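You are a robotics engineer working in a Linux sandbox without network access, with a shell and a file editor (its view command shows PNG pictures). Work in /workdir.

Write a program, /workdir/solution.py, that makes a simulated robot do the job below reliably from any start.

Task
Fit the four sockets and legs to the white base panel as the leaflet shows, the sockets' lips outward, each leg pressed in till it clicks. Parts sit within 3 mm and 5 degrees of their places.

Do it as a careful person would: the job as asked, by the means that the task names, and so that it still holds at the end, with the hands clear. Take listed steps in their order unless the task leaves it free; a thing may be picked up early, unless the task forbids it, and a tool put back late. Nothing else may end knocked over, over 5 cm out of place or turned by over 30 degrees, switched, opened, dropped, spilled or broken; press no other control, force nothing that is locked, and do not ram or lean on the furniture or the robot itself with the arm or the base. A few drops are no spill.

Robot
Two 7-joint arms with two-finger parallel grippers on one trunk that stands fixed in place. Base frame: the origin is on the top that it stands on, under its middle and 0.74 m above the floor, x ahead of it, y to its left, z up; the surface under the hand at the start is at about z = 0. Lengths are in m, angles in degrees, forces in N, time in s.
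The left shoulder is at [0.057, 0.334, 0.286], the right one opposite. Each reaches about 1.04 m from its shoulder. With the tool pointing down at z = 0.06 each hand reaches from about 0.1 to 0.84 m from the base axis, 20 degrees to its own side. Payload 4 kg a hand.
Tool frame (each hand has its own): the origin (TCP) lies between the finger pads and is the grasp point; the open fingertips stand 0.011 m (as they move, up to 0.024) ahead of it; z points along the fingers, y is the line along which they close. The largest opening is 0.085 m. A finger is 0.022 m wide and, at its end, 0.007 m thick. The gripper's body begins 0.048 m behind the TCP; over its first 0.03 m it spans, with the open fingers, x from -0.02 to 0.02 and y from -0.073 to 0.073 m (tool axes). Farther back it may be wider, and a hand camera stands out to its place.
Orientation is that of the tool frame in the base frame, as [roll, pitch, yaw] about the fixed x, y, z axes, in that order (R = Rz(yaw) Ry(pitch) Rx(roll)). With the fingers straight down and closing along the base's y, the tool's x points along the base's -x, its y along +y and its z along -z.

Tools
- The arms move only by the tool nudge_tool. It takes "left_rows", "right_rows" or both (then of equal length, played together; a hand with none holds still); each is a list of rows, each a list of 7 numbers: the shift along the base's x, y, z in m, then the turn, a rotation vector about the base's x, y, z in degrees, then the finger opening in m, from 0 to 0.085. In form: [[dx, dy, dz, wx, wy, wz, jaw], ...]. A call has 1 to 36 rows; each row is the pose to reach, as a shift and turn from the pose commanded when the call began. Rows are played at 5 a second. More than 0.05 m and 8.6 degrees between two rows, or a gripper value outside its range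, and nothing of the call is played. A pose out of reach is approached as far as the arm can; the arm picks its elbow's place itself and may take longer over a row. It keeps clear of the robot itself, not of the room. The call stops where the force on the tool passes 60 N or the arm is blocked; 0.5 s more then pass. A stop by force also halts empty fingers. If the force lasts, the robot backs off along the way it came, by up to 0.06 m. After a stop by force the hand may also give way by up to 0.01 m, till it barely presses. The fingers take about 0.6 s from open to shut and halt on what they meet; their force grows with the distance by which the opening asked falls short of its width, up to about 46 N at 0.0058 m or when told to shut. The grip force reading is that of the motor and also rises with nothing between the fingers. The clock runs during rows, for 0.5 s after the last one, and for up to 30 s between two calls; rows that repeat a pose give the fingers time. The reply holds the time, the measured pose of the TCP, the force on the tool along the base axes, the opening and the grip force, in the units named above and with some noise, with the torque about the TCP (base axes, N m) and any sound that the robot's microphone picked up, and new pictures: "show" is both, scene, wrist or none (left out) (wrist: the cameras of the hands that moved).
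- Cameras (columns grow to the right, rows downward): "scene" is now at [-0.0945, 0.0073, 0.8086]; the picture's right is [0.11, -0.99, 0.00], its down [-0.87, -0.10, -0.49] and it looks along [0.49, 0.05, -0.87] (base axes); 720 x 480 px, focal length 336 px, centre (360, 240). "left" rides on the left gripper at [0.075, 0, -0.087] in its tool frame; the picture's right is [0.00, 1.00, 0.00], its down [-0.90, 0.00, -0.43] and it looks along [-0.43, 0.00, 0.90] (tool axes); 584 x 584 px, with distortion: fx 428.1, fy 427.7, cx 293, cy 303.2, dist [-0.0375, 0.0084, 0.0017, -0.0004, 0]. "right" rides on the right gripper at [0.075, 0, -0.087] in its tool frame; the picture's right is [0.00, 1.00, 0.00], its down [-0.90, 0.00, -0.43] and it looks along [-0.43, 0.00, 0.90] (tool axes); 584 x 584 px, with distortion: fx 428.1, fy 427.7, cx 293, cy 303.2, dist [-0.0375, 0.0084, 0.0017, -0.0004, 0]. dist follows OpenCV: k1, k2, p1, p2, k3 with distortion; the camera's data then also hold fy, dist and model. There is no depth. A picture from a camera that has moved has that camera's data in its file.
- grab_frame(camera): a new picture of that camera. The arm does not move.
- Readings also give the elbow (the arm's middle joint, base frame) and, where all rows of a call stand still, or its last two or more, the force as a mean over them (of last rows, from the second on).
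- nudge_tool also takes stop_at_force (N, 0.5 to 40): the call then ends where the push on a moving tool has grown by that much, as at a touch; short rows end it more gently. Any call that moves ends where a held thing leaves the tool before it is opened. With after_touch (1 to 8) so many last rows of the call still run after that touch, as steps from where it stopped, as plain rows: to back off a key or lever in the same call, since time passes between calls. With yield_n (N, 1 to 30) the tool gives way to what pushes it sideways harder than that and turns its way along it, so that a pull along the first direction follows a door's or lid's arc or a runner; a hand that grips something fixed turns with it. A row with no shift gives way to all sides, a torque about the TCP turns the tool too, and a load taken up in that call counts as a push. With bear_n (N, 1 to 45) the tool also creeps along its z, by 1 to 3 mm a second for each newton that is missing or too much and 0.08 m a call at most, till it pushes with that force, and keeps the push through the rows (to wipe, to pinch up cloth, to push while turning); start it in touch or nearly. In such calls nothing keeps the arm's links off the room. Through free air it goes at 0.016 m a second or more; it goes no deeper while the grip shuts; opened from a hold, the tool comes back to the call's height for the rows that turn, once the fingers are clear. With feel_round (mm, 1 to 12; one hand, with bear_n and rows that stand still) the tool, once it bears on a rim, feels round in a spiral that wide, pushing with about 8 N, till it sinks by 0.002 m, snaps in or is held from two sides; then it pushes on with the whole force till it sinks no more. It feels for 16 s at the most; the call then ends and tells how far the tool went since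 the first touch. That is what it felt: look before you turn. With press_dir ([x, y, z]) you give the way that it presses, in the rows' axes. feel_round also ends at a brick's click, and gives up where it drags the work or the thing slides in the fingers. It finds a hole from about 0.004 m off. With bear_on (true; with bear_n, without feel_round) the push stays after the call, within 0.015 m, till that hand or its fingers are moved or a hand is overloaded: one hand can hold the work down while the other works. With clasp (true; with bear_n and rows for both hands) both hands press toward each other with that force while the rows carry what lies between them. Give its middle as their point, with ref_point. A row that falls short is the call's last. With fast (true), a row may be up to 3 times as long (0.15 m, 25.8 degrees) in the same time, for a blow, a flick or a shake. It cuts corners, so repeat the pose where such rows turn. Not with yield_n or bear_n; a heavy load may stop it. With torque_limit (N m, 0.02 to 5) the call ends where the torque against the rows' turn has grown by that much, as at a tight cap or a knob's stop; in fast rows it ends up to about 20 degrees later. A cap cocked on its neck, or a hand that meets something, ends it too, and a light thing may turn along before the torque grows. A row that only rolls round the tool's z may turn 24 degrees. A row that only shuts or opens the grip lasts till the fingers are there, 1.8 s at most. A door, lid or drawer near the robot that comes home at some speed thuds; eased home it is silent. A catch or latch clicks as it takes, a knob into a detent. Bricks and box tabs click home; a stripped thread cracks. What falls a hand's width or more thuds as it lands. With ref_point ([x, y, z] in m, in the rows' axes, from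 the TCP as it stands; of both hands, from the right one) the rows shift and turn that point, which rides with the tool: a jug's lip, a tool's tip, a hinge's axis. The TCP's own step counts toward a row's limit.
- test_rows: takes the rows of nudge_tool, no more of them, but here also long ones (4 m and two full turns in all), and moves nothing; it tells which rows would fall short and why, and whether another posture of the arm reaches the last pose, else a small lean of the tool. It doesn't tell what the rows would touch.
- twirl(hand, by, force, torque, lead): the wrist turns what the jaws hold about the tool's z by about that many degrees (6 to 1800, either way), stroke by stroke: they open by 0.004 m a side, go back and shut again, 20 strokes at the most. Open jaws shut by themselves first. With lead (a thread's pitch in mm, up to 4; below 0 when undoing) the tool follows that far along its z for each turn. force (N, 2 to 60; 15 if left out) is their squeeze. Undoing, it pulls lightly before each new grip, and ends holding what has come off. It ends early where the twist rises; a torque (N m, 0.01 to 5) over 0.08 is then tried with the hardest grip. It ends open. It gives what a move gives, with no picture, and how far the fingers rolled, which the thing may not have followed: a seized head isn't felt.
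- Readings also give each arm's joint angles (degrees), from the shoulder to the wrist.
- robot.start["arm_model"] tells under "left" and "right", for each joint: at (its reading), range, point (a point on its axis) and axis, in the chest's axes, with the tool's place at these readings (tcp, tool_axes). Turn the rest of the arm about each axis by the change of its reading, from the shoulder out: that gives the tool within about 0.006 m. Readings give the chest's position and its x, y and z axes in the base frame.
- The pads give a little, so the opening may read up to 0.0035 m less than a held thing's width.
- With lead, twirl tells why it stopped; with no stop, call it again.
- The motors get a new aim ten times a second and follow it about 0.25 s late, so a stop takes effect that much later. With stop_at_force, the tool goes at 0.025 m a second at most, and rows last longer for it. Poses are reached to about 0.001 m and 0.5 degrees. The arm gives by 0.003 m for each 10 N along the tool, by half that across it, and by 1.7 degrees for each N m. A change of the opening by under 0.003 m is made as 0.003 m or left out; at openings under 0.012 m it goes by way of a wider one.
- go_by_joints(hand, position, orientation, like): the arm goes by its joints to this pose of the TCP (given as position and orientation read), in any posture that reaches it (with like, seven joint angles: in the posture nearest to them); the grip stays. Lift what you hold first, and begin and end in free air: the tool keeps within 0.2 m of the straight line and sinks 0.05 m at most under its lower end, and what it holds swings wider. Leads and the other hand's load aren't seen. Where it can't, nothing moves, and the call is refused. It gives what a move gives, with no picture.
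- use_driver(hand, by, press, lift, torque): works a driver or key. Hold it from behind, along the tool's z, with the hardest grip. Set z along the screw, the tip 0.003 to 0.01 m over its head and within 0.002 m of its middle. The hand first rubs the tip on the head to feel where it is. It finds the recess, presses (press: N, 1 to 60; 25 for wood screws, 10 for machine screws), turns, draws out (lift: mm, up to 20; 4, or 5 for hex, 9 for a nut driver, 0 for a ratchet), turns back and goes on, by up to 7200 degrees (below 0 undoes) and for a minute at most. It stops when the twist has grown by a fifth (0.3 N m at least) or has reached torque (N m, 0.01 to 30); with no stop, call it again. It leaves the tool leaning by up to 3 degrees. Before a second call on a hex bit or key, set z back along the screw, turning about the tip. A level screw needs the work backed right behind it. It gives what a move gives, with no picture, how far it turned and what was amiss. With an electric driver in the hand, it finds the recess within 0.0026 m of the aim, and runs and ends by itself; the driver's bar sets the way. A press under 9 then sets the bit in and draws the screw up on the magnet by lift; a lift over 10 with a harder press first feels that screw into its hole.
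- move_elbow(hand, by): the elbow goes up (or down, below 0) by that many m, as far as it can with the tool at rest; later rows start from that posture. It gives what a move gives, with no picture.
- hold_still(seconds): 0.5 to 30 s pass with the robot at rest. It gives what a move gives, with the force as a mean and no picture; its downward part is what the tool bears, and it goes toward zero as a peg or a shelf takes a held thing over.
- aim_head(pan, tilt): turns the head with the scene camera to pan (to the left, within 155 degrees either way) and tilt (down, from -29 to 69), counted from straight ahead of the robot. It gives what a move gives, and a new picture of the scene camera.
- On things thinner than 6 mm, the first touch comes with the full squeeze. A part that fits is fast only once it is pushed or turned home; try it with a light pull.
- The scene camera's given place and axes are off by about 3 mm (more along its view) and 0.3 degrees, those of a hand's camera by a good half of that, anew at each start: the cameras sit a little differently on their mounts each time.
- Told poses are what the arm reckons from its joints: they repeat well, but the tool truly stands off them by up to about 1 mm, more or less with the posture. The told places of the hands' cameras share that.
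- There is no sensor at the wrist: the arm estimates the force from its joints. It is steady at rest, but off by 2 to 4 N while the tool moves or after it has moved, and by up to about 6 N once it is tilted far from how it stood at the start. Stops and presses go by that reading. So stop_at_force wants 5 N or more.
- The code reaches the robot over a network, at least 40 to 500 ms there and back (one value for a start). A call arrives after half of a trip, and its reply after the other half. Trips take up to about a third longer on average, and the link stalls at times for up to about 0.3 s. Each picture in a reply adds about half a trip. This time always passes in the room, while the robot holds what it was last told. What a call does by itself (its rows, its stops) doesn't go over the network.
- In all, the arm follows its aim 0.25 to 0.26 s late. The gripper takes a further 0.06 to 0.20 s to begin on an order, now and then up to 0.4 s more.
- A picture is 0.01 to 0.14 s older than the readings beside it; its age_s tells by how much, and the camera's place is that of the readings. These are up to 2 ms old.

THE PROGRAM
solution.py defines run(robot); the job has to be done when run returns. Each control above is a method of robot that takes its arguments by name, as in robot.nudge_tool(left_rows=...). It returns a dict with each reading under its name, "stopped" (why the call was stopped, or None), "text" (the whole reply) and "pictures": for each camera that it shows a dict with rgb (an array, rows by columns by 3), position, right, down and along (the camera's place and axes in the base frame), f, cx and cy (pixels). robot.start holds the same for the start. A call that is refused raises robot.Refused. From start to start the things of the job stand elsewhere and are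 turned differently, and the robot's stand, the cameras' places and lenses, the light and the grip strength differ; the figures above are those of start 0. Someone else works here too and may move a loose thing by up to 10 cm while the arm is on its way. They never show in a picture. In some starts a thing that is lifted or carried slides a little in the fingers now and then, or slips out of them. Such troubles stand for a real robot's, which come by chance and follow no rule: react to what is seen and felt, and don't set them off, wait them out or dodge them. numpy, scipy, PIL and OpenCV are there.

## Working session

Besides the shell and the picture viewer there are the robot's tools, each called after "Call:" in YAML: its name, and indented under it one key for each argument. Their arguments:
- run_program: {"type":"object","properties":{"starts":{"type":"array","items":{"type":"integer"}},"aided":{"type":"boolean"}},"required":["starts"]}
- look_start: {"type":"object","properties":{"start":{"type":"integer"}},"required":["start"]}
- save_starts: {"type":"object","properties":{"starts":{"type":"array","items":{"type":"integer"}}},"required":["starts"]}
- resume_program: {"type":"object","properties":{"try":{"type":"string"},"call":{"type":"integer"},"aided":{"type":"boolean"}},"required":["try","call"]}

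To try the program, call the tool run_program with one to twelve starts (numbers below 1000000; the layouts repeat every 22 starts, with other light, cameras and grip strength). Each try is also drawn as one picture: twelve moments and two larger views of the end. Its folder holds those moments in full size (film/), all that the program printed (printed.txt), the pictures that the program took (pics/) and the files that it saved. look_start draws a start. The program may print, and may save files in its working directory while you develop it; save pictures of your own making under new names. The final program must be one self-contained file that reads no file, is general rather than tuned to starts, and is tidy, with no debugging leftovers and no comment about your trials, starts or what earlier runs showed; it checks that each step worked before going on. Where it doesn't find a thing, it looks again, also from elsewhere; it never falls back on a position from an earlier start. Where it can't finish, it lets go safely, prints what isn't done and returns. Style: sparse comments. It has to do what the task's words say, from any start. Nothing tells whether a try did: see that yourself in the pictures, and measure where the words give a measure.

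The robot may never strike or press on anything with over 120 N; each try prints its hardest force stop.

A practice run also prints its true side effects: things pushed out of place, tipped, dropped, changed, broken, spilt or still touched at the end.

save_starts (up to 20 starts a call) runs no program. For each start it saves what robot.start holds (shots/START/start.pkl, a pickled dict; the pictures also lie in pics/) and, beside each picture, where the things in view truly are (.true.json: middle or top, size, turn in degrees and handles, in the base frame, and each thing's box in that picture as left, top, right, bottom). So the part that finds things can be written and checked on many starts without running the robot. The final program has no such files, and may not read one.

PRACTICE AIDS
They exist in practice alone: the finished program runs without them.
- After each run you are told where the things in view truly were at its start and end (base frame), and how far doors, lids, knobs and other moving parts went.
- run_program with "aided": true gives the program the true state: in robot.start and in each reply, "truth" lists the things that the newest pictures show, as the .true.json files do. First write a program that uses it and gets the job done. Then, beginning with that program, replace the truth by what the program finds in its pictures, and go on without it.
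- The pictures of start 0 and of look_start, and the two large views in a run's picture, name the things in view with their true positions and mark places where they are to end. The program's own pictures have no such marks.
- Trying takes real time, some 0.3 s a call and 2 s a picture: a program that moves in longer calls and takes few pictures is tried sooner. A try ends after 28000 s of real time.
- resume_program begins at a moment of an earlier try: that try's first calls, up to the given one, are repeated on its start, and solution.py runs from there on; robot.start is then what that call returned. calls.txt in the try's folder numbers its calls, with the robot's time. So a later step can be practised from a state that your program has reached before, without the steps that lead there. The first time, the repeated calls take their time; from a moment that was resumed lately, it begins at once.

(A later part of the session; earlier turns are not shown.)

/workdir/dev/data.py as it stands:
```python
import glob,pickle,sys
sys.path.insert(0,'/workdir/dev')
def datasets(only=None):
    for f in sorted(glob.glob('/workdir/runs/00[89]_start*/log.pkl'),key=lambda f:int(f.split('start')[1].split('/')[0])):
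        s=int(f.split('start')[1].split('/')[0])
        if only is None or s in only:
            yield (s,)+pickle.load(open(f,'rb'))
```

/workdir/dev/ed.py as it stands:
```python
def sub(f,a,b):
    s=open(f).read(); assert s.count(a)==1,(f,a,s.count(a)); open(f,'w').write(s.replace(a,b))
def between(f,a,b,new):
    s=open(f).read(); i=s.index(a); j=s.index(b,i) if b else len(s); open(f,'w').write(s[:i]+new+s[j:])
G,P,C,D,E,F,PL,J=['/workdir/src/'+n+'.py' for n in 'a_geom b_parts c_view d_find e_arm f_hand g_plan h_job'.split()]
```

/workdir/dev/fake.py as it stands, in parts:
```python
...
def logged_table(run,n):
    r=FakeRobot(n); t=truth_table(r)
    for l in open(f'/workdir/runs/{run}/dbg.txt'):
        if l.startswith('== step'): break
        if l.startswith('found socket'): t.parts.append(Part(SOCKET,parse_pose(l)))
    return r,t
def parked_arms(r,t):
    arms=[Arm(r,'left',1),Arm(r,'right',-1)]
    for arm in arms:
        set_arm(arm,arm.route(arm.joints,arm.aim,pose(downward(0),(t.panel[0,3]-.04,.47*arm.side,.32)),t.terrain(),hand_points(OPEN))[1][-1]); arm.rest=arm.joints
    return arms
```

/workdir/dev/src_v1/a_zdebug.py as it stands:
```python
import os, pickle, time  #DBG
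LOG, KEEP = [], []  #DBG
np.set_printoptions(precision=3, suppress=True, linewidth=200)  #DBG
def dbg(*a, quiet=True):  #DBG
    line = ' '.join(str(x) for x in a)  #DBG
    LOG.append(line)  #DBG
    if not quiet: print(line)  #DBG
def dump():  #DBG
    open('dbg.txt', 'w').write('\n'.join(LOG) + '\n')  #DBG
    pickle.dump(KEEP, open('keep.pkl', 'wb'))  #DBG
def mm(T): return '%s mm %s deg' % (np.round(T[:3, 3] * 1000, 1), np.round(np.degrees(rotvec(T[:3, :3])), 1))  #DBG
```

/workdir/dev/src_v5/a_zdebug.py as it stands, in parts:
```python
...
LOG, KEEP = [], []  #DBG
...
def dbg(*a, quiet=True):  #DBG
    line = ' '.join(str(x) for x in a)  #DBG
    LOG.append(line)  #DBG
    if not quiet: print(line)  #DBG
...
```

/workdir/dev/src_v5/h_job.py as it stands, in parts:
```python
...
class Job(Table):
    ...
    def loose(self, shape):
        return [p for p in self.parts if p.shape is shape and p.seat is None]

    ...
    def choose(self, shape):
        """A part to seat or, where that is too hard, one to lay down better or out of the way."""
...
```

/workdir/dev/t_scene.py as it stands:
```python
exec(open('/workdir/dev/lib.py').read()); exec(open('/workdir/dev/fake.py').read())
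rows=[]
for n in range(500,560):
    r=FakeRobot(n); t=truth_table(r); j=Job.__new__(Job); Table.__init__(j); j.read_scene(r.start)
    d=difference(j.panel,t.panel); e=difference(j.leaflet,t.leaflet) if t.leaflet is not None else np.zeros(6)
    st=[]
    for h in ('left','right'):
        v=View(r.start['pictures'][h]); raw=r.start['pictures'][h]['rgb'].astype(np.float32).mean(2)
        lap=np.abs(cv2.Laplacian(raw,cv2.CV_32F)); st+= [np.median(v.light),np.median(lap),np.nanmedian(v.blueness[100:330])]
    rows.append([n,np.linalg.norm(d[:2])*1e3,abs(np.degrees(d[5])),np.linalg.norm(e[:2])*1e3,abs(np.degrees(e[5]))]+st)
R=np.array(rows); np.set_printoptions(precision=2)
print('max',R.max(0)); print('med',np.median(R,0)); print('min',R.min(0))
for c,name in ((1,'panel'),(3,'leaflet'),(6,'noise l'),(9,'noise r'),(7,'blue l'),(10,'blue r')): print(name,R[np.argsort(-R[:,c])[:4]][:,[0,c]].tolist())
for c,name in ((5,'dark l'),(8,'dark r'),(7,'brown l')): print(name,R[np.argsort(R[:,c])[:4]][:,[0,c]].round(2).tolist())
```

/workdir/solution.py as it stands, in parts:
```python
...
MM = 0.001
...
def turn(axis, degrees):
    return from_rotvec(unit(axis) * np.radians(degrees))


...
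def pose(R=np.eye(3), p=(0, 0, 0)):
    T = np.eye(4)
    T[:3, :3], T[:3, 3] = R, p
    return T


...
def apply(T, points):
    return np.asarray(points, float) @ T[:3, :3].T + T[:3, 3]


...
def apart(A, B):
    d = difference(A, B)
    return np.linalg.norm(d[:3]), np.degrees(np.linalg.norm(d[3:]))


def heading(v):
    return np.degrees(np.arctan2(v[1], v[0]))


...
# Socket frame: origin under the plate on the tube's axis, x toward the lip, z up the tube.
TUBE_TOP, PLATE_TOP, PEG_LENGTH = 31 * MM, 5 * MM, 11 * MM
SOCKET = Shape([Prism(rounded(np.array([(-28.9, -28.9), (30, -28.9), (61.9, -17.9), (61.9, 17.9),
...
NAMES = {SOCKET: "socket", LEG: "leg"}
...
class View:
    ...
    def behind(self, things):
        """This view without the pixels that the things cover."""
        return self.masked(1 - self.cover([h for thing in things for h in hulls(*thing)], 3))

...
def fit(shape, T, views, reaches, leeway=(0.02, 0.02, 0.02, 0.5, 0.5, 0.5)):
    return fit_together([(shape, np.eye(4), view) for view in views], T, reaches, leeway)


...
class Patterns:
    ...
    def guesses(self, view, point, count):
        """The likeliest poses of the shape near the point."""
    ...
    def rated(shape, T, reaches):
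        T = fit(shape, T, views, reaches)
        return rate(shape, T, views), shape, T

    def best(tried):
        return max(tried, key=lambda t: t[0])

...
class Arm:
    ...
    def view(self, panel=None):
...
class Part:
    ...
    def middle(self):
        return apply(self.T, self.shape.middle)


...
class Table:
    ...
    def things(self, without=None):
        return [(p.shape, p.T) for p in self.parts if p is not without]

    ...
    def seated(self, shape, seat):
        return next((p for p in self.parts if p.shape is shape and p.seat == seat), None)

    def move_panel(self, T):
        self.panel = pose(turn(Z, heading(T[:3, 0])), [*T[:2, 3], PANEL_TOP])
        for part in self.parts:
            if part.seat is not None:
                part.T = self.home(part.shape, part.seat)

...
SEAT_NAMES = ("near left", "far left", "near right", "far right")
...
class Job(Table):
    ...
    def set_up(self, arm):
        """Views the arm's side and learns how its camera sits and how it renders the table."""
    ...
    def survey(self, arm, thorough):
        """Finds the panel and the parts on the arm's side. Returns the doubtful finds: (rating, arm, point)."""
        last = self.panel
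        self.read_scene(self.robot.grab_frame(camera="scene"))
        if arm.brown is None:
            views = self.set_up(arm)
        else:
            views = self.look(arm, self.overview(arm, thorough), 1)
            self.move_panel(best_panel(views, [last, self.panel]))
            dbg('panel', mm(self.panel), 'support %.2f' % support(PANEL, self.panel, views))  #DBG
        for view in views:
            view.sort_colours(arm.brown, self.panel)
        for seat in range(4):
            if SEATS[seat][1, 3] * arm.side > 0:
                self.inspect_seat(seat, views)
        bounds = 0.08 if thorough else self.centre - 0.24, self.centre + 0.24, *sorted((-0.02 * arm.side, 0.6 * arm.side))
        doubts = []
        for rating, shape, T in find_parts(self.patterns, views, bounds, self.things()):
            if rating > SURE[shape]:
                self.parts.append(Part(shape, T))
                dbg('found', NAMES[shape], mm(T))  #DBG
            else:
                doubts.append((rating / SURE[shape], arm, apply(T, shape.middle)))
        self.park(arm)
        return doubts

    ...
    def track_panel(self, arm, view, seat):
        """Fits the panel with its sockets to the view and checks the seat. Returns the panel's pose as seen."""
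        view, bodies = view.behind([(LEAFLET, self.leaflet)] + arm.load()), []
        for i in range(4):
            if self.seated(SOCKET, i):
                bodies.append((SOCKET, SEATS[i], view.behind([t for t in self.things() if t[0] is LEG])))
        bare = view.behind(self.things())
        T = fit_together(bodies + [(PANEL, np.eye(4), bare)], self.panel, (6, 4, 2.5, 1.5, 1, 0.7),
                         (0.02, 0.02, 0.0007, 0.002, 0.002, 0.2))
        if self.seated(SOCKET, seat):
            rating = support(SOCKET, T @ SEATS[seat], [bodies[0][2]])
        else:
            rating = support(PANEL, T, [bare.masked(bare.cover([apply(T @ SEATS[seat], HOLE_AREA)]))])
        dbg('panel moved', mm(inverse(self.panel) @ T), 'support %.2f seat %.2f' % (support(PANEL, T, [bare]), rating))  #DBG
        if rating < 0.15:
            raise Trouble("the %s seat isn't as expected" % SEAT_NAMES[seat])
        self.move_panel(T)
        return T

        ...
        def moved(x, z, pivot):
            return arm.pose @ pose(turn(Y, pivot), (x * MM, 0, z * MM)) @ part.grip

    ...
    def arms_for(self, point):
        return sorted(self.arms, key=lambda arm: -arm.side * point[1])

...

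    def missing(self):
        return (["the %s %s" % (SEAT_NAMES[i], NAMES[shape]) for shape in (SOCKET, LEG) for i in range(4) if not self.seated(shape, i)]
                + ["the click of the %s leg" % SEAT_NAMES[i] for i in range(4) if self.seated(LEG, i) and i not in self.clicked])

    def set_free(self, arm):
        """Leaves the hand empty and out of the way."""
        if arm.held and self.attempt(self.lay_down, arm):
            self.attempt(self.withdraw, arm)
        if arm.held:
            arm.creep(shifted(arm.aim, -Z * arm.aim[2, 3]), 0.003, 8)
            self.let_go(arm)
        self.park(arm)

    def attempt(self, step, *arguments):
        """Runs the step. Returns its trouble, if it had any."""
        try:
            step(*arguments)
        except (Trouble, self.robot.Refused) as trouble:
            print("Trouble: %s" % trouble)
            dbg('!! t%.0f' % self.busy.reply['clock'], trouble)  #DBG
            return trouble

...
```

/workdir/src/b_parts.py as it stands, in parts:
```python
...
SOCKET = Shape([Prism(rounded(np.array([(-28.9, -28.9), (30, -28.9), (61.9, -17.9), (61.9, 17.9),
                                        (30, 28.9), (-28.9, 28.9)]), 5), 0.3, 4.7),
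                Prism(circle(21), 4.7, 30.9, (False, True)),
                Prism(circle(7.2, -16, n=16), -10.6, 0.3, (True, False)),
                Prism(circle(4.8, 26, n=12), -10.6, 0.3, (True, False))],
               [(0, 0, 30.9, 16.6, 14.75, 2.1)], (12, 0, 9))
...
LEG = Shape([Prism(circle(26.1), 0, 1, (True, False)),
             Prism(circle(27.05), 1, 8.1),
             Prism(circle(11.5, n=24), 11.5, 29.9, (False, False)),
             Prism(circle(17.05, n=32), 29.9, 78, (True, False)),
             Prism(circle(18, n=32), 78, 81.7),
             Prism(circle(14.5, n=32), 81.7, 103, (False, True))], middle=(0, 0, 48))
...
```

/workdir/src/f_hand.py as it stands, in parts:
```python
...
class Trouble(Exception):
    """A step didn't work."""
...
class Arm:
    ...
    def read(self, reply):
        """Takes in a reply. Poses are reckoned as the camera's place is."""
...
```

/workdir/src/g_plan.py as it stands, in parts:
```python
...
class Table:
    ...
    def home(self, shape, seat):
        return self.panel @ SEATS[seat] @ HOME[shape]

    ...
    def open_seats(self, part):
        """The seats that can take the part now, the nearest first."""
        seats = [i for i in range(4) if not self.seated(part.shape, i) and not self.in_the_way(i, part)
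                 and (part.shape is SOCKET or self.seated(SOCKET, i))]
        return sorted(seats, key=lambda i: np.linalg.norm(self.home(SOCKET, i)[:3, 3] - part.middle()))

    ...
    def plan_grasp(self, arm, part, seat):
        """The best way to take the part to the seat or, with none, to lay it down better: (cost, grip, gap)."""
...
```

```bash
cd /workdir && cat > dev/t_whole.py <<'E'
exec(open('/workdir/dev/lib.py').read()); exec(open('/workdir/dev/fake.py').read())
import os
runs={}
for f in sorted(glob.glob('/workdir/runs/*/dbg.txt')):
    run=f.split('/')[3]; n=int(run.split('start')[1])
    if run>='015' and os.path.exists(f'/workdir/shots/{n}/start.pkl'): runs[n]=run
for k,(n,run) in enumerate(sorted(runs.items())):
    if k%2!=int(sys.argv[1]): continue
    r,t=logged_table(run,n); j=Job.__new__(Job); j.__dict__.update(t.__dict__); j.arms=parked_arms(r,j)
    out=[]; t0=time.time()
    for shape in (SOCKET,LEG):
        for _ in range(len(j.loose(shape))):
            LOG.clear(); ch=j.choose(shape)
            if not ch: out.append('NONE'); break
            arm,p,seat,grip,w=ch; cost,_,_=j.plan_grasp(arm,p,seat)
            out.append('%s%s%s %.1f q2=%d'%(arm.name[0],p.name[0].upper(),seat,cost,j.notes[3][0][1]))
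            if seat is None: seat=j.open_seats(p)[0]
            p.seat=seat; p.T=j.home(shape,seat)
    print(n,'%.2f'%j.panel[0,3],' | '.join(out),'%.0fs'%(time.time()-t0),flush=True)
E
(python3 dev/t_whole.py 0 > v/w0.txt 2>&1 & python3 dev/t_whole.py 1 > v/w1.txt 2>&1; wait); sort -n v/w0.txt v/w1.txt; python3 dev/t_scene.py | head -6
```

```text
1 0.47 rS2 0.3 q2=35 | lS1 0.1 q2=45 | lS0 3.0 q2=44 | rS3 0.1 q2=50 | lL1 1.4 q2=83 | rL3 1.0 q2=79 | rL2 1.4 q2=66 | lL0 2.1 q2=74 18s
2 0.48 lS0 2.1 q2=40 | rS2 2.0 q2=40 | lS1 0.0 q2=49 | rS3 0.0 q2=47 | lL1 1.1 q2=81 | rL3 1.0 q2=82 | lL0 1.4 q2=85 | rL2 1.5 q2=77 17s
3 0.44 lS0 0.1 q2=34 | rS2 0.6 q2=32 | rS3 0.0 q2=43 | lS1 0.4 q2=45 | rL3 1.0 q2=83 | lL1 1.0 q2=83 | lL0 1.6 q2=79 | rL2 1.5 q2=69 12s
4 0.47 rS2 0.4 q2=35 | lS0 0.0 q2=33 | lS1 0.0 q2=45 | rS3 0.5 q2=47 | lL1 1.7 q2=85 | rL3 1.0 q2=82 | rL2 1.4 q2=74 | lL0 2.0 q2=80 11s
5 0.47 rS2 0.5 q2=35 | lS0 1.3 q2=35 | lS1 0.4 q2=56 | rS3 3.0 q2=41 | lL1 1.0 q2=82 | rL3 1.0 q2=82 | lL0 1.3 q2=73 | rL2 1.7 q2=72 16s
6 0.47 lS1 1.0 q2=64 | rS2 0.1 q2=34 | lS0 0.0 q2=36 | rS3 2.3 q2=62 | rL3 1.6 q2=82 | lL1 1.1 q2=81 | rL2 2.0 q2=80 | lL0 1.6 q2=85 13s
7 0.47 lS1 0.1 q2=46 | rS2 0.1 q2=70 | rS3 0.4 q2=47 | lS0 6.2 q2=67 | lL1 1.0 q2=83 | rL3 1.0 q2=83 | lL0 1.5 q2=77 | rL2 1.6 q2=77 14s
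8 0.47 lS1 1.4 q2=63 | rS2 1.9 q2=40 | lS0 0.0 q2=34 | rS3 0.0 q2=46 | lL1 1.6 q2=84 | lL0 1.8 q2=78 | rL3 2.7 q2=83 | rL2 3.1 q2=88 23s
9 0.49 lS0 0.1 q2=34 | lS1 0.1 q2=47 | rS2 0.0 q2=37 | rS3 3.1 q2=72 | lL1 1.2 q2=85 | rL3 1.0 q2=84 | lL0 1.4 q2=83 | rL2 1.5 q2=81 16s
10 0.47 rS2 1.4 q2=53 | lS0 0.3 q2=63 | lS1 0.8 q2=46 | rS3 0.0 q2=49 | lL1 1.0 q2=82 | rL3 1.0 q2=82 | lL0 1.5 q2=73 | rL2 1.5 q2=70 15s
11 0.45 lS1 1.1 q2=70 | rS2 0.1 q2=34 | lS0 0.2 q2=33 | rS3 1.9 q2=45 | lL1 1.0 q2=84 | rL3 1.0 q2=83 | lL0 1.4 q2=83 | rL2 1.5 q2=72 13s
12 0.49 rS2 0.9 q2=37 | lS0 0.0 q2=35 | lS1 0.0 q2=47 | rS3 0.0 q2=52 | lL1 1.0 q2=81 | rL3 1.0 q2=81 | lL0 1.3 q2=72 | rL2 1.3 q2=68 14s
13 0.47 rS3 1.2 q2=64 | lS0 0.1 q2=34 | rS2 0.6 q2=35 | lS1 3.9 q2=67 | lL1 1.0 q2=79 | rL3 1.0 q2=77 | rL2 1.8 q2=71 | lL0 1.4 q2=71 16s
14 0.47 lS1 0.1 q2=45 | rS3 1.2 q2=47 | lS0 0.4 q2=35 | rS2 0.4 q2=42 | lL1 1.6 q2=70 | rL3 1.0 q2=83 | rL2 1.3 q2=70 | lL0 1.7 q2=60 14s
15 0.44 lS0 0.1 q2=34 | rS2 0.4 q2=32 | rS3 0.5 q2=44 | lS1 0.3 q2=46 | rL3 1.0 q2=83 | lL1 1.0 q2=83 | lL0 1.5 q2=73 | rL2 1.5 q2=74 12s
16 0.57 lS0 0.1 q2=42 | rS2 0.0 q2=40 | lS1 0.2 q2=60 | rS3 0.0 q2=57 | rL3 2.7 q2=84 | rL2 2.3 q2=86 | lL0 2.9 q2=84 | lL1 3.3 q2=87 25s
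17 0.48 lS0 0.4 q2=57 | rS2 1.1 q2=35 | lS1 0.0 q2=48 | rS3 1.2 q2=55 | lL1 1.0 q2=84 | rL3 1.0 q2=81 | rL2 1.3 q2=72 | lL0 1.3 q2=84 14s
18 0.47 lS0 0.6 q2=44 | lS1 1.4 q2=45 | rS2 2.4 q2=50 | rS3 2.8 q2=42 | lL1 1.0 q2=82 | rL3 1.8 q2=83 | lL0 1.5 q2=75 | rL2 2.0 q2=84 20s
19 0.47 rS3 0.4 q2=61 | lS0 0.0 q2=35 | rS2 0.0 q2=34 | lS1 0.0 q2=48 | lL1 1.1 q2=80 | rL2 2.1 q2=86 | lL0 1.8 q2=86 | rL3 2.4 q2=87 16s
20 0.47 lS0 0.2 q2=34 | rS2 0.1 q2=34 | lS1 0.4 q2=51 | rS3 1.5 q2=48 | lL1 1.0 q2=84 | rL3 1.1 q2=82 | lL0 1.6 q2=85 | rL2 1.8 q2=80 14s
21 0.48 lS1 1.1 q2=68 | rS3 0.4 q2=54 | rS2 0.4 q2=43 | lS0 2.7 q2=43 | lL1 1.0 q2=84 | rL3 1.0 q2=84 | lL0 1.4 q2=80 | rL2 1.7 q2=68 13s
22 0.47 lS0 0.0 q2=34 | rS2 1.2 q2=33 | rS3 0.2 q2=48 | lS1 0.9 q2=50 | lL1 1.0 q2=83 | rL3 1.0 q2=82 | lL0 1.5 q2=78 | rL2 1.8 q2=78 14s
508 0.48 lS0 2.2 q2=40 | rS2 1.7 q2=44 | lS1 0.0 q2=49 | rS3 0.0 q2=46 | lL1 1.1 q2=82 | rL3 1.0 q2=84 | lL0 1.3 q2=85 | rL2 1.6 q2=80 14s
513 0.47 lS1 0.2 q2=47 | rS2 0.1 q2=34 | rS3 0.4 q2=46 | lSNone 1.3 q2=73 | lL1 1.0 q2=82 | rL3 1.0 q2=82 | lL0 1.5 q2=74 | rL2 1.6 q2=75 15s
524 0.47 lS0 0.6 q2=45 | lS1 1.4 q2=48 | rS2 2.4 q2=49 | rS3 2.8 q2=42 | lL1 1.0 q2=83 | rL3 1.8 q2=84 | lL0 1.5 q2=76 | rL2 1.8 q2=82 19s
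526 0.47 lS0 0.2 q2=34 | rS2 0.1 q2=34 | lS1 0.4 q2=49 | rS3 1.5 q2=48 | lL1 1.0 q2=83 | rL3 1.1 q2=82 | lL0 1.5 q2=80 | rL2 1.8 q2=81 15s
527 0.48 lS1 1.1 q2=68 | rS3 0.4 q2=54 | rS2 0.4 q2=43 | lS0 2.7 q2=42 | lL1 1.0 q2=83 | rL3 1.0 q2=84 | lL0 1.4 q2=79 | rL2 1.7 q2=69 12s
539 0.45 lS1 1.1 q2=69 | rS2 0.1 q2=34 | lS0 0.2 q2=33 | rS3 2.0 q2=45 | lL1 1.0 q2=84 | rL3 1.0 q2=84 | lL0 1.4 q2=82 | rL2 1.5 q2=67 14s
544 0.57 lS0 0.1 q2=42 | rS2 0.0 q2=40 | lS1 0.2 q2=59 | rS3 0.0 q2=57 | rL3 2.6 q2=86 | rL2 3.1 q2=88 | lL1 3.1 q2=79 | lL0 5.4 q2=91 41s
554 0.47 rS2 0.4 q2=36 | lS0 0.0 q2=33 | lS1 0.0 q2=45 | rS3 0.5 q2=48 | lL1 1.8 q2=85 | rL3 1.0 q2=84 | rL2 1.4 q2=82 | lL0 2.0 q2=84 16s
max [559.    16.2    0.78  16.86   1.   122.44   5.     0.18 138.28   5.     0.19]
med [529.5    5.64   0.23   4.83   0.    92.2    2.67   0.01  91.9    2.67   0.04]
min [500.     0.35   0.01   0.79   0.    62.9    1.33  -0.44  68.13   1.33  -0.28]
panel [[527.0, 16.200927424238504], [526.0, 12.749735776405208], [553.0, 10.565676922290912], [515.0, 10.327404286404207]]
leaflet [[527.0, 16.857287651519716], [528.0, 11.590350195556868], [526.0, 11.471209620095161], [553.0, 11.395214129567524]]
noise l [[527.0, 4.9999847412109375], [513.0, 4.666675567626953], [523.0, 4.666667938232422], [551.0, 4.666664123535156]]
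```

```bash
cd /workdir && cat dev/build.sh && dev/build.sh final && awk 'length>120{print FILENAME":"FNR": "length": "$0}' solution.py; python3 -m pyflakes solution.py 2>&1 | head; python3 -m pycodestyle --max-line-length=120 solution.py 2>&1 | head -30; python3 - <<'E'
import re,collections
s=open('/workdir/solution.py').read()
c=collections.Counter(re.findall(r'[A-Za-z_]\w*',s))
defs=set(re.findall(r'(?:def|class) (\w+)',s))|set(re.findall(r'\b([A-Z_]{3,})\b',s))|set(re.findall(r'self\.(\w+)',s))
print([d for d in defs if c[d]<2])
print(re.findall(r'.*\n\n\n\n.*',s), re.findall(r'.+\n(?:\n)?(?:def|class|# ---).*',s))
E
```

```text
#!/bin/sh
# build.sh [final]: concatenates src into solution.py; "final" drops the #DBG lines
cd /workdir
if [ "$1" = final ]; then cat src/*.py | grep -v '#DBG' > solution.py; else cat src/*.py > solution.py; fi
python3 -m py_compile solution.py && wc -l solution.py
1594 solution.py
solution.py:426: 124:             around = (cv2.dilate(inside.reshape(self.HALF + 1, -1).astype(np.uint8), np.ones((3, 3))).ravel() > 0) & ~inside
solution.py:551: 128:     return [pose(turn(Z, heading(-A[:3, 2] - B[:3, 2])), (A[:3, 3] + B[:3, 3] + 0.1225 * (A[:3, 2] + B[:3, 2])) * [0.5, 0.5, 0])
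solution.py:589: 122:     rating, shape, T = best(rated(kind.shape, fit(kind.shape, T, [lead], (5, 4), (0.006,) * 3 + (0.3,) * 3), (7, 5, 3, 2))
solution.py:1262: 122:         bounds = 0.08 if thorough else self.centre - 0.24, self.centre + 0.24, *sorted((-0.02 * arm.side, 0.6 * arm.side))
solution.py:1306: 129:             free = [view.behind([(p.shape, p.T) for p in self.parts if p.shape is LEG and p.seat is not None]) for view in views]
solution.py:1360: 125:             starts = [moved(x, z, pivot) for x in range(-18, 7, 6) for z in range(-3, 22, 6) for pivot in range(-60, 61, 12)]
solution.py:1516: 128:             choices += [(5 + 10 * central + 2 * rank, arm, part, None) for rank, arm in enumerate(self.arms_for(part.middle()))]
solution.py:1556: 135:         return (["the %s %s" % (SEAT_NAMES[i], NAMES[shape]) for shape in (SOCKET, LEG) for i in range(4) if not self.seated(shape, i)]
solution.py:1557: 129:                 + ["the click of the %s leg" % SEAT_NAMES[i] for i in range(4) if self.seated(LEG, i) and i not in self.clicked])
solution.py:1590: 121:         print("Not done: " + ", ".join(self.missing()) if self.missing() else "Done: four sockets and four legs are in.")
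python3.13: No module named pyflakes
python3.13: No module named pycodestyle
['BORDER_REPLICATE', 'TCP', 'run', 'MORPH_ELLIPSE', 'PLATE_TOP', 'MORPH_CLOSE', 'INTER_LINEAR', 'MORPH_OPEN']
[] ['# ---------------------------------------------------------------- poses\n\ndef unit(v):', '# ---------------------------------------------------------------- shapes of the parts\n\ndef circle(r, x=0.0, y=0.0, n=40):', '# ---------------------------------------------------------------- pictures and model fitting\n\ndef ramp(value, low, high):', '    return total / count\n# ---------------------------------------------------------------- finding things', '@functools.lru_cache(None)\ndef empty_hand(gap):', '@functools.lru_cache(None)\ndef grasps_of(shape):']
```

```bash
cd /workdir && python3 - <<'E'
exec(open('/workdir/dev/ed.py').read())
sub(P,'TUBE_TOP, PLATE_TOP, PEG_LENGTH = 31 * MM, 5 * MM, 11 * MM','TUBE_TOP, PEG_LENGTH = 31 * MM, 11 * MM')
s=open(D).read(); open(D,'w').write('\n\n'+s)
sub(D,'''            around = (cv2.dilate(inside.reshape(self.HALF + 1, -1).astype(np.uint8), np.ones((3, 3))).ravel() > 0) & ~inside
''','''            grown = cv2.dilate(inside.reshape(self.HALF + 1, -1).astype(np.uint8), np.ones((3, 3)))
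            around = (grown.ravel() > 0) & ~inside
''')
sub(D,'''    return [pose(turn(Z, heading(-A[:3, 2] - B[:3, 2])), (A[:3, 3] + B[:3, 3] + 0.1225 * (A[:3, 2] + B[:3, 2])) * [0.5, 0.5, 0])
            for i, A in enumerate(cradled) for B in cradled[:i] if abs(apart(A, B)[0] - 0.09) < 0.01]
''','''    pairs = [(A + B) / 2 for i, A in enumerate(cradled) for B in cradled[:i] if abs(apart(A, B)[0] - 0.09) < 0.01]
    return [pose(turn(Z, heading(-T[:3, 2])), apply(T, 0.1225 * Z) * [1, 1, 0]) for T in pairs]
''')
sub(D,'''    rating, shape, T = best(rated(kind.shape, fit(kind.shape, T, [lead], (5, 4), (0.006,) * 3 + (0.3,) * 3), (7, 5, 3, 2))
                            for lead in views[:2] for kind in patterns
                            for T in kind.guesses(lead, point, 4 if kind.shape is SOCKET else 2))
''','''    guesses = [(kind.shape, fit(kind.shape, T, [lead], (5, 4), (0.006,) * 3 + (0.3,) * 3))
               for lead in views[:2] for kind in patterns
               for T in kind.guesses(lead, point, 4 if kind.shape is SOCKET else 2)]
    rating, shape, T = best(rated(shape, T, (7, 5, 3, 2)) for shape, T in guesses)
''')
sub(J,'''        bounds = 0.08 if thorough else self.centre - 0.24, self.centre + 0.24, *sorted((-0.02 * arm.side, 0.6 * arm.side))
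        doubts = []
''','''        nearest = 0.08 if thorough else self.centre - 0.24
        bounds, doubts = (nearest, self.centre + 0.24, *sorted((-0.02 * arm.side, 0.6 * arm.side))), []
''')
sub(J,'''        if arm.brown is None:
            views = self.set_up(arm)
''','''        if arm.brown is None:
            self.centre = self.panel[0, 3]
            views = self.set_up(arm)
''')
sub(J,'''            free = [view.behind([(p.shape, p.T) for p in self.parts if p.shape is LEG and p.seat is not None]) for view in views]
''','''            free = [view.behind(self.standing_legs()) for view in views]
''')
sub(J,'''view.behind([t for t in self.things() if t[0] is LEG])))''','''view.behind([t for t in self.things() if t[0] is LEG])))''')
sub(PL,'''    def move_panel(self, T):''','''    def standing_legs(self):
        return [(LEG, p.T) for p in self.parts if p.shape is LEG and p.seat is not None]

    def move_panel(self, T):''')
sub(J,'''            starts = [moved(x, z, pivot) for x in range(-18, 7, 6) for z in range(-3, 22, 6) for pivot in range(-60, 61, 12)]
''','''            starts = [moved(x, z, pivot) for x in range(-18, 7, 6) for z in range(-3, 22, 6)
                      for pivot in range(-60, 61, 12)]
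''')
sub(J,'''            choices += [(5 + 10 * central + 2 * rank, arm, part, None) for rank, arm in enumerate(self.arms_for(part.middle()))]
''','''            for rank, arm in enumerate(self.arms_for(part.middle())):
                choices.append((5 + 10 * central + 2 * rank, arm, part, None))
''')
between(J,'    def missing(self):','    def set_free','''    def missing(self):
        parts = ["the %s %s" % (name, NAMES[shape]) for shape in (SOCKET, LEG)
                 for seat, name in enumerate(SEAT_NAMES) if not self.seated(shape, seat)]
        return parts + ["the click of the %s leg" % name for seat, name in enumerate(SEAT_NAMES)
                        if seat not in self.clicked]

''')
sub(J,'''        print("Not done: " + ", ".join(self.missing()) if self.missing() else "Done: four sockets and four legs are in.")
''','''        missing = self.missing()
        print("Not done: " + ", ".join(missing) if missing else "Done: four sockets and four legs are in.")
''')
sub(J,'except (Trouble, self.robot.Refused) as trouble:','except (Trouble, self.robot.Refused, np.linalg.LinAlgError) as trouble:')
E
dev/build.sh final && awk 'length>120{print FILENAME":"FNR": "length": "$0}' solution.py; sed -n 180,192p solution.py; tail -32 solution.py
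```

```text
1607 solution.py
        return points, across, outline


def hulls(shape, T):
    return [apply(T, p.corners) for p in shape.prisms]


# Socket frame: origin under the plate on the tube's axis, x toward the lip, z up the tube.
TUBE_TOP, PEG_LENGTH = 31 * MM, 11 * MM
SOCKET = Shape([Prism(rounded(np.array([(-28.9, -28.9), (30, -28.9), (61.9, -17.9), (61.9, 17.9),
                                        (30, 28.9), (-28.9, 28.9)]), 5), 0.3, 4.7),
                Prism(circle(21), 4.7, 30.9, (False, True)),
                Prism(circle(7.2, -16, n=16), -10.6, 0.3, (True, False)),
            arm.creep(shifted(arm.aim, -Z * arm.aim[2, 3]), 0.003, 8)
            self.let_go(arm)
        self.park(arm)

    def attempt(self, step, *arguments):
        """Runs the step. Returns its trouble, if it had any."""
        try:
            step(*arguments)
        except (Trouble, self.robot.Refused, np.linalg.LinAlgError) as trouble:
            print("Trouble: %s" % trouble)
            return trouble

    def work(self):
        fewest, patience = np.inf, 0
        while not self.finished:
            if len(self.missing()) < fewest:
                fewest, patience = len(self.missing()), PATIENCE
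            if patience == 0:
                break
            patience -= 1
            trouble = self.attempt(self.advance)
            if trouble:
                self.stale |= not isinstance(trouble, Miss)
                self.attempt(self.withdraw, self.busy)
        for arm in self.arms:
            self.attempt(self.set_free, arm)
        missing = self.missing()
        print("Not done: " + ", ".join(missing) if missing else "Done: four sockets and four legs are in.")


def run(robot):
    Job(robot).work()
```

```bash
cd /workdir && cat >> src/a_zdebug.py <<'E'
    if GIVEUP:  #DBG
        globals()['PATIENCE'] = 1  #DBG
        def fail(*a): raise Trouble('forced')  #DBG
        job.deliver = fail  #DBG
        if job.centre > .52: job.lay_down = fail  #DBG
E
sed -i 's/^DROP, TUMBLE, ODD = .*/DROP, TUMBLE, ODD, GIVEUP = 0.0, 0.0, 0.0, 1  #DBG/' src/a_zdebug.py && dev/build.sh
```

```text
1698 solution.py
```

Call:
run_program:
  starts: [3,16]

```text
start 3: the program ran to its end; ended at 120 s after 34 calls; force stops 0; side effects: none; picture: runs/024_start3/film.png
truly, at the start (base frame, m): cabinet base panel middle [0.438, -0.025, 0.009], turned 88.0 degrees; leg socket middle [0.561, -0.479, 0.021], turned -16.0 degrees; leg socket middle [0.397, -0.295, 0.035], turned 180.0 degrees; leg socket middle [0.392, 0.202, 0.025], turned 165.0 degrees; leg socket middle [0.335, 0.445, 0.021], turned 136.0 degrees; plinth leg middle [0.55, -0.385, 0.041], turned 90.0 degrees; plinth leg middle [0.55, -0.295, 0.041], turned 90.0 degrees; plinth leg middle [0.532, 0.267, 0.041], turned 88.0 degrees; plinth leg middle [0.535, 0.357, 0.041], turned 88.0 degrees; leg parts board middle [0.463, 0.314, 0.02], turned 88.0 degrees; leg parts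 board middle [0.48, -0.34, 0.02], turned 90.0 degrees; leg leaflet middle [0.168, 0.007, 0.133], turned 89.0 degrees
truly, at the end (base frame, m): cabinet base panel middle [0.438, -0.025, 0.009], turned 88.0 degrees; leg socket middle [0.561, -0.479, 0.021], turned -16.0 degrees; leg socket middle [0.397, -0.295, 0.035], turned 180.0 degrees; leg socket middle [0.435, -0.025, 0.039], turned 180.0 degrees; leg socket middle [0.335, 0.445, 0.021], turned 136.0 degrees; plinth leg middle [0.55, -0.385, 0.041], turned 90.0 degrees; plinth leg middle [0.55, -0.295, 0.041], turned 90.0 degrees; plinth leg middle [0.532, 0.267, 0.041], turned 88.0 degrees; plinth leg middle [0.535, 0.357, 0.041], turned 88.0 degrees; leg parts board middle [0.48, -0.34, 0.02], turned 90.0 degrees; leg parts board middle [0.463, 0.314, 0.02], turned 88.0 degrees
Trouble: forced
Not done: the near left socket, the far left socket, the near right socket, the far right socket, the near left leg, the far left leg, the near right leg, the far right leg, the click of the near left leg, the click of the far left leg, the click of the near right leg, the click of the far right leg

start 16: the program ran to its end; ended at 109 s after 32 calls; force stops 0; side effects: none; picture: runs/024_start16/film.png
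truly, at the start (base frame, m): cabinet base panel middle [0.574, -0.019, 0.009], turned 89.0 degrees; leg socket middle [0.592, -0.518, 0.021], turned -49.0 degrees; leg socket middle [0.483, -0.396, 0.035], turned -136.0 degrees; leg socket middle [0.542, 0.21, 0.025], turned 153.0 degrees; leg socket middle [0.431, 0.273, 0.021], turned -93.0 degrees; plinth leg middle [0.613, -0.422, 0.041], turned 79.0 degrees; plinth leg middle [0.63, -0.333, 0.041], turned 79.0 degrees; plinth leg middle [0.665, 0.275, 0.041], turned 89.0 degrees; plinth leg middle [0.666, 0.365, 0.041], turned 89.0 degrees; leg leaflet middle [0.247, -0.017, 0.133], turned 100.0 degrees; leg parts board middle [0.553, -0.365, 0.02], turned 79.0 degrees; leg parts board middle [0.596, 0.321, 0.02], turned 89.0 degrees
truly, at the end (base frame, m): cabinet base panel middle [0.574, -0.019, 0.009], turned 89.0 degrees; leg socket middle [0.592, -0.518, 0.021], turned -49.0 degrees; leg socket middle [0.483, -0.396, 0.035], turned -136.0 degrees; leg socket middle [0.543, 0.21, 0.025], turned 153.0 degrees; leg socket middle [0.431, 0.273, 0.021], turned -93.0 degrees; plinth leg middle [0.613, -0.422, 0.041], turned 79.0 degrees; plinth leg middle [0.63, -0.333, 0.041], turned 79.0 degrees; plinth leg middle [0.665, 0.275, 0.041], turned 89.0 degrees; plinth leg middle [0.666, 0.365, 0.041], turned 89.0 degrees; leg parts board middle [0.553, -0.365, 0.02], turned 79.0 degrees; leg parts board middle [0.596, 0.321, 0.02], turned 89.0 degrees
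Trouble: forced
Trouble: forced
Not done: the near left socket, the far left socket, the near right socket, the far right socket, the near left leg, the far left leg, the near right leg, the far right leg, the click of the near left leg, the click of the far left leg, the click of the near right leg, the click of the far right leg
```

```bash
cd /workdir && sed -i 's/^DROP, TUMBLE, ODD, GIVEUP = .*/DROP, TUMBLE, ODD, GIVEUP = 0.0, 0.0, 0.0, 0  #DBG/' src/a_zdebug.py && dev/build.sh
```

```text
1698 solution.py
```

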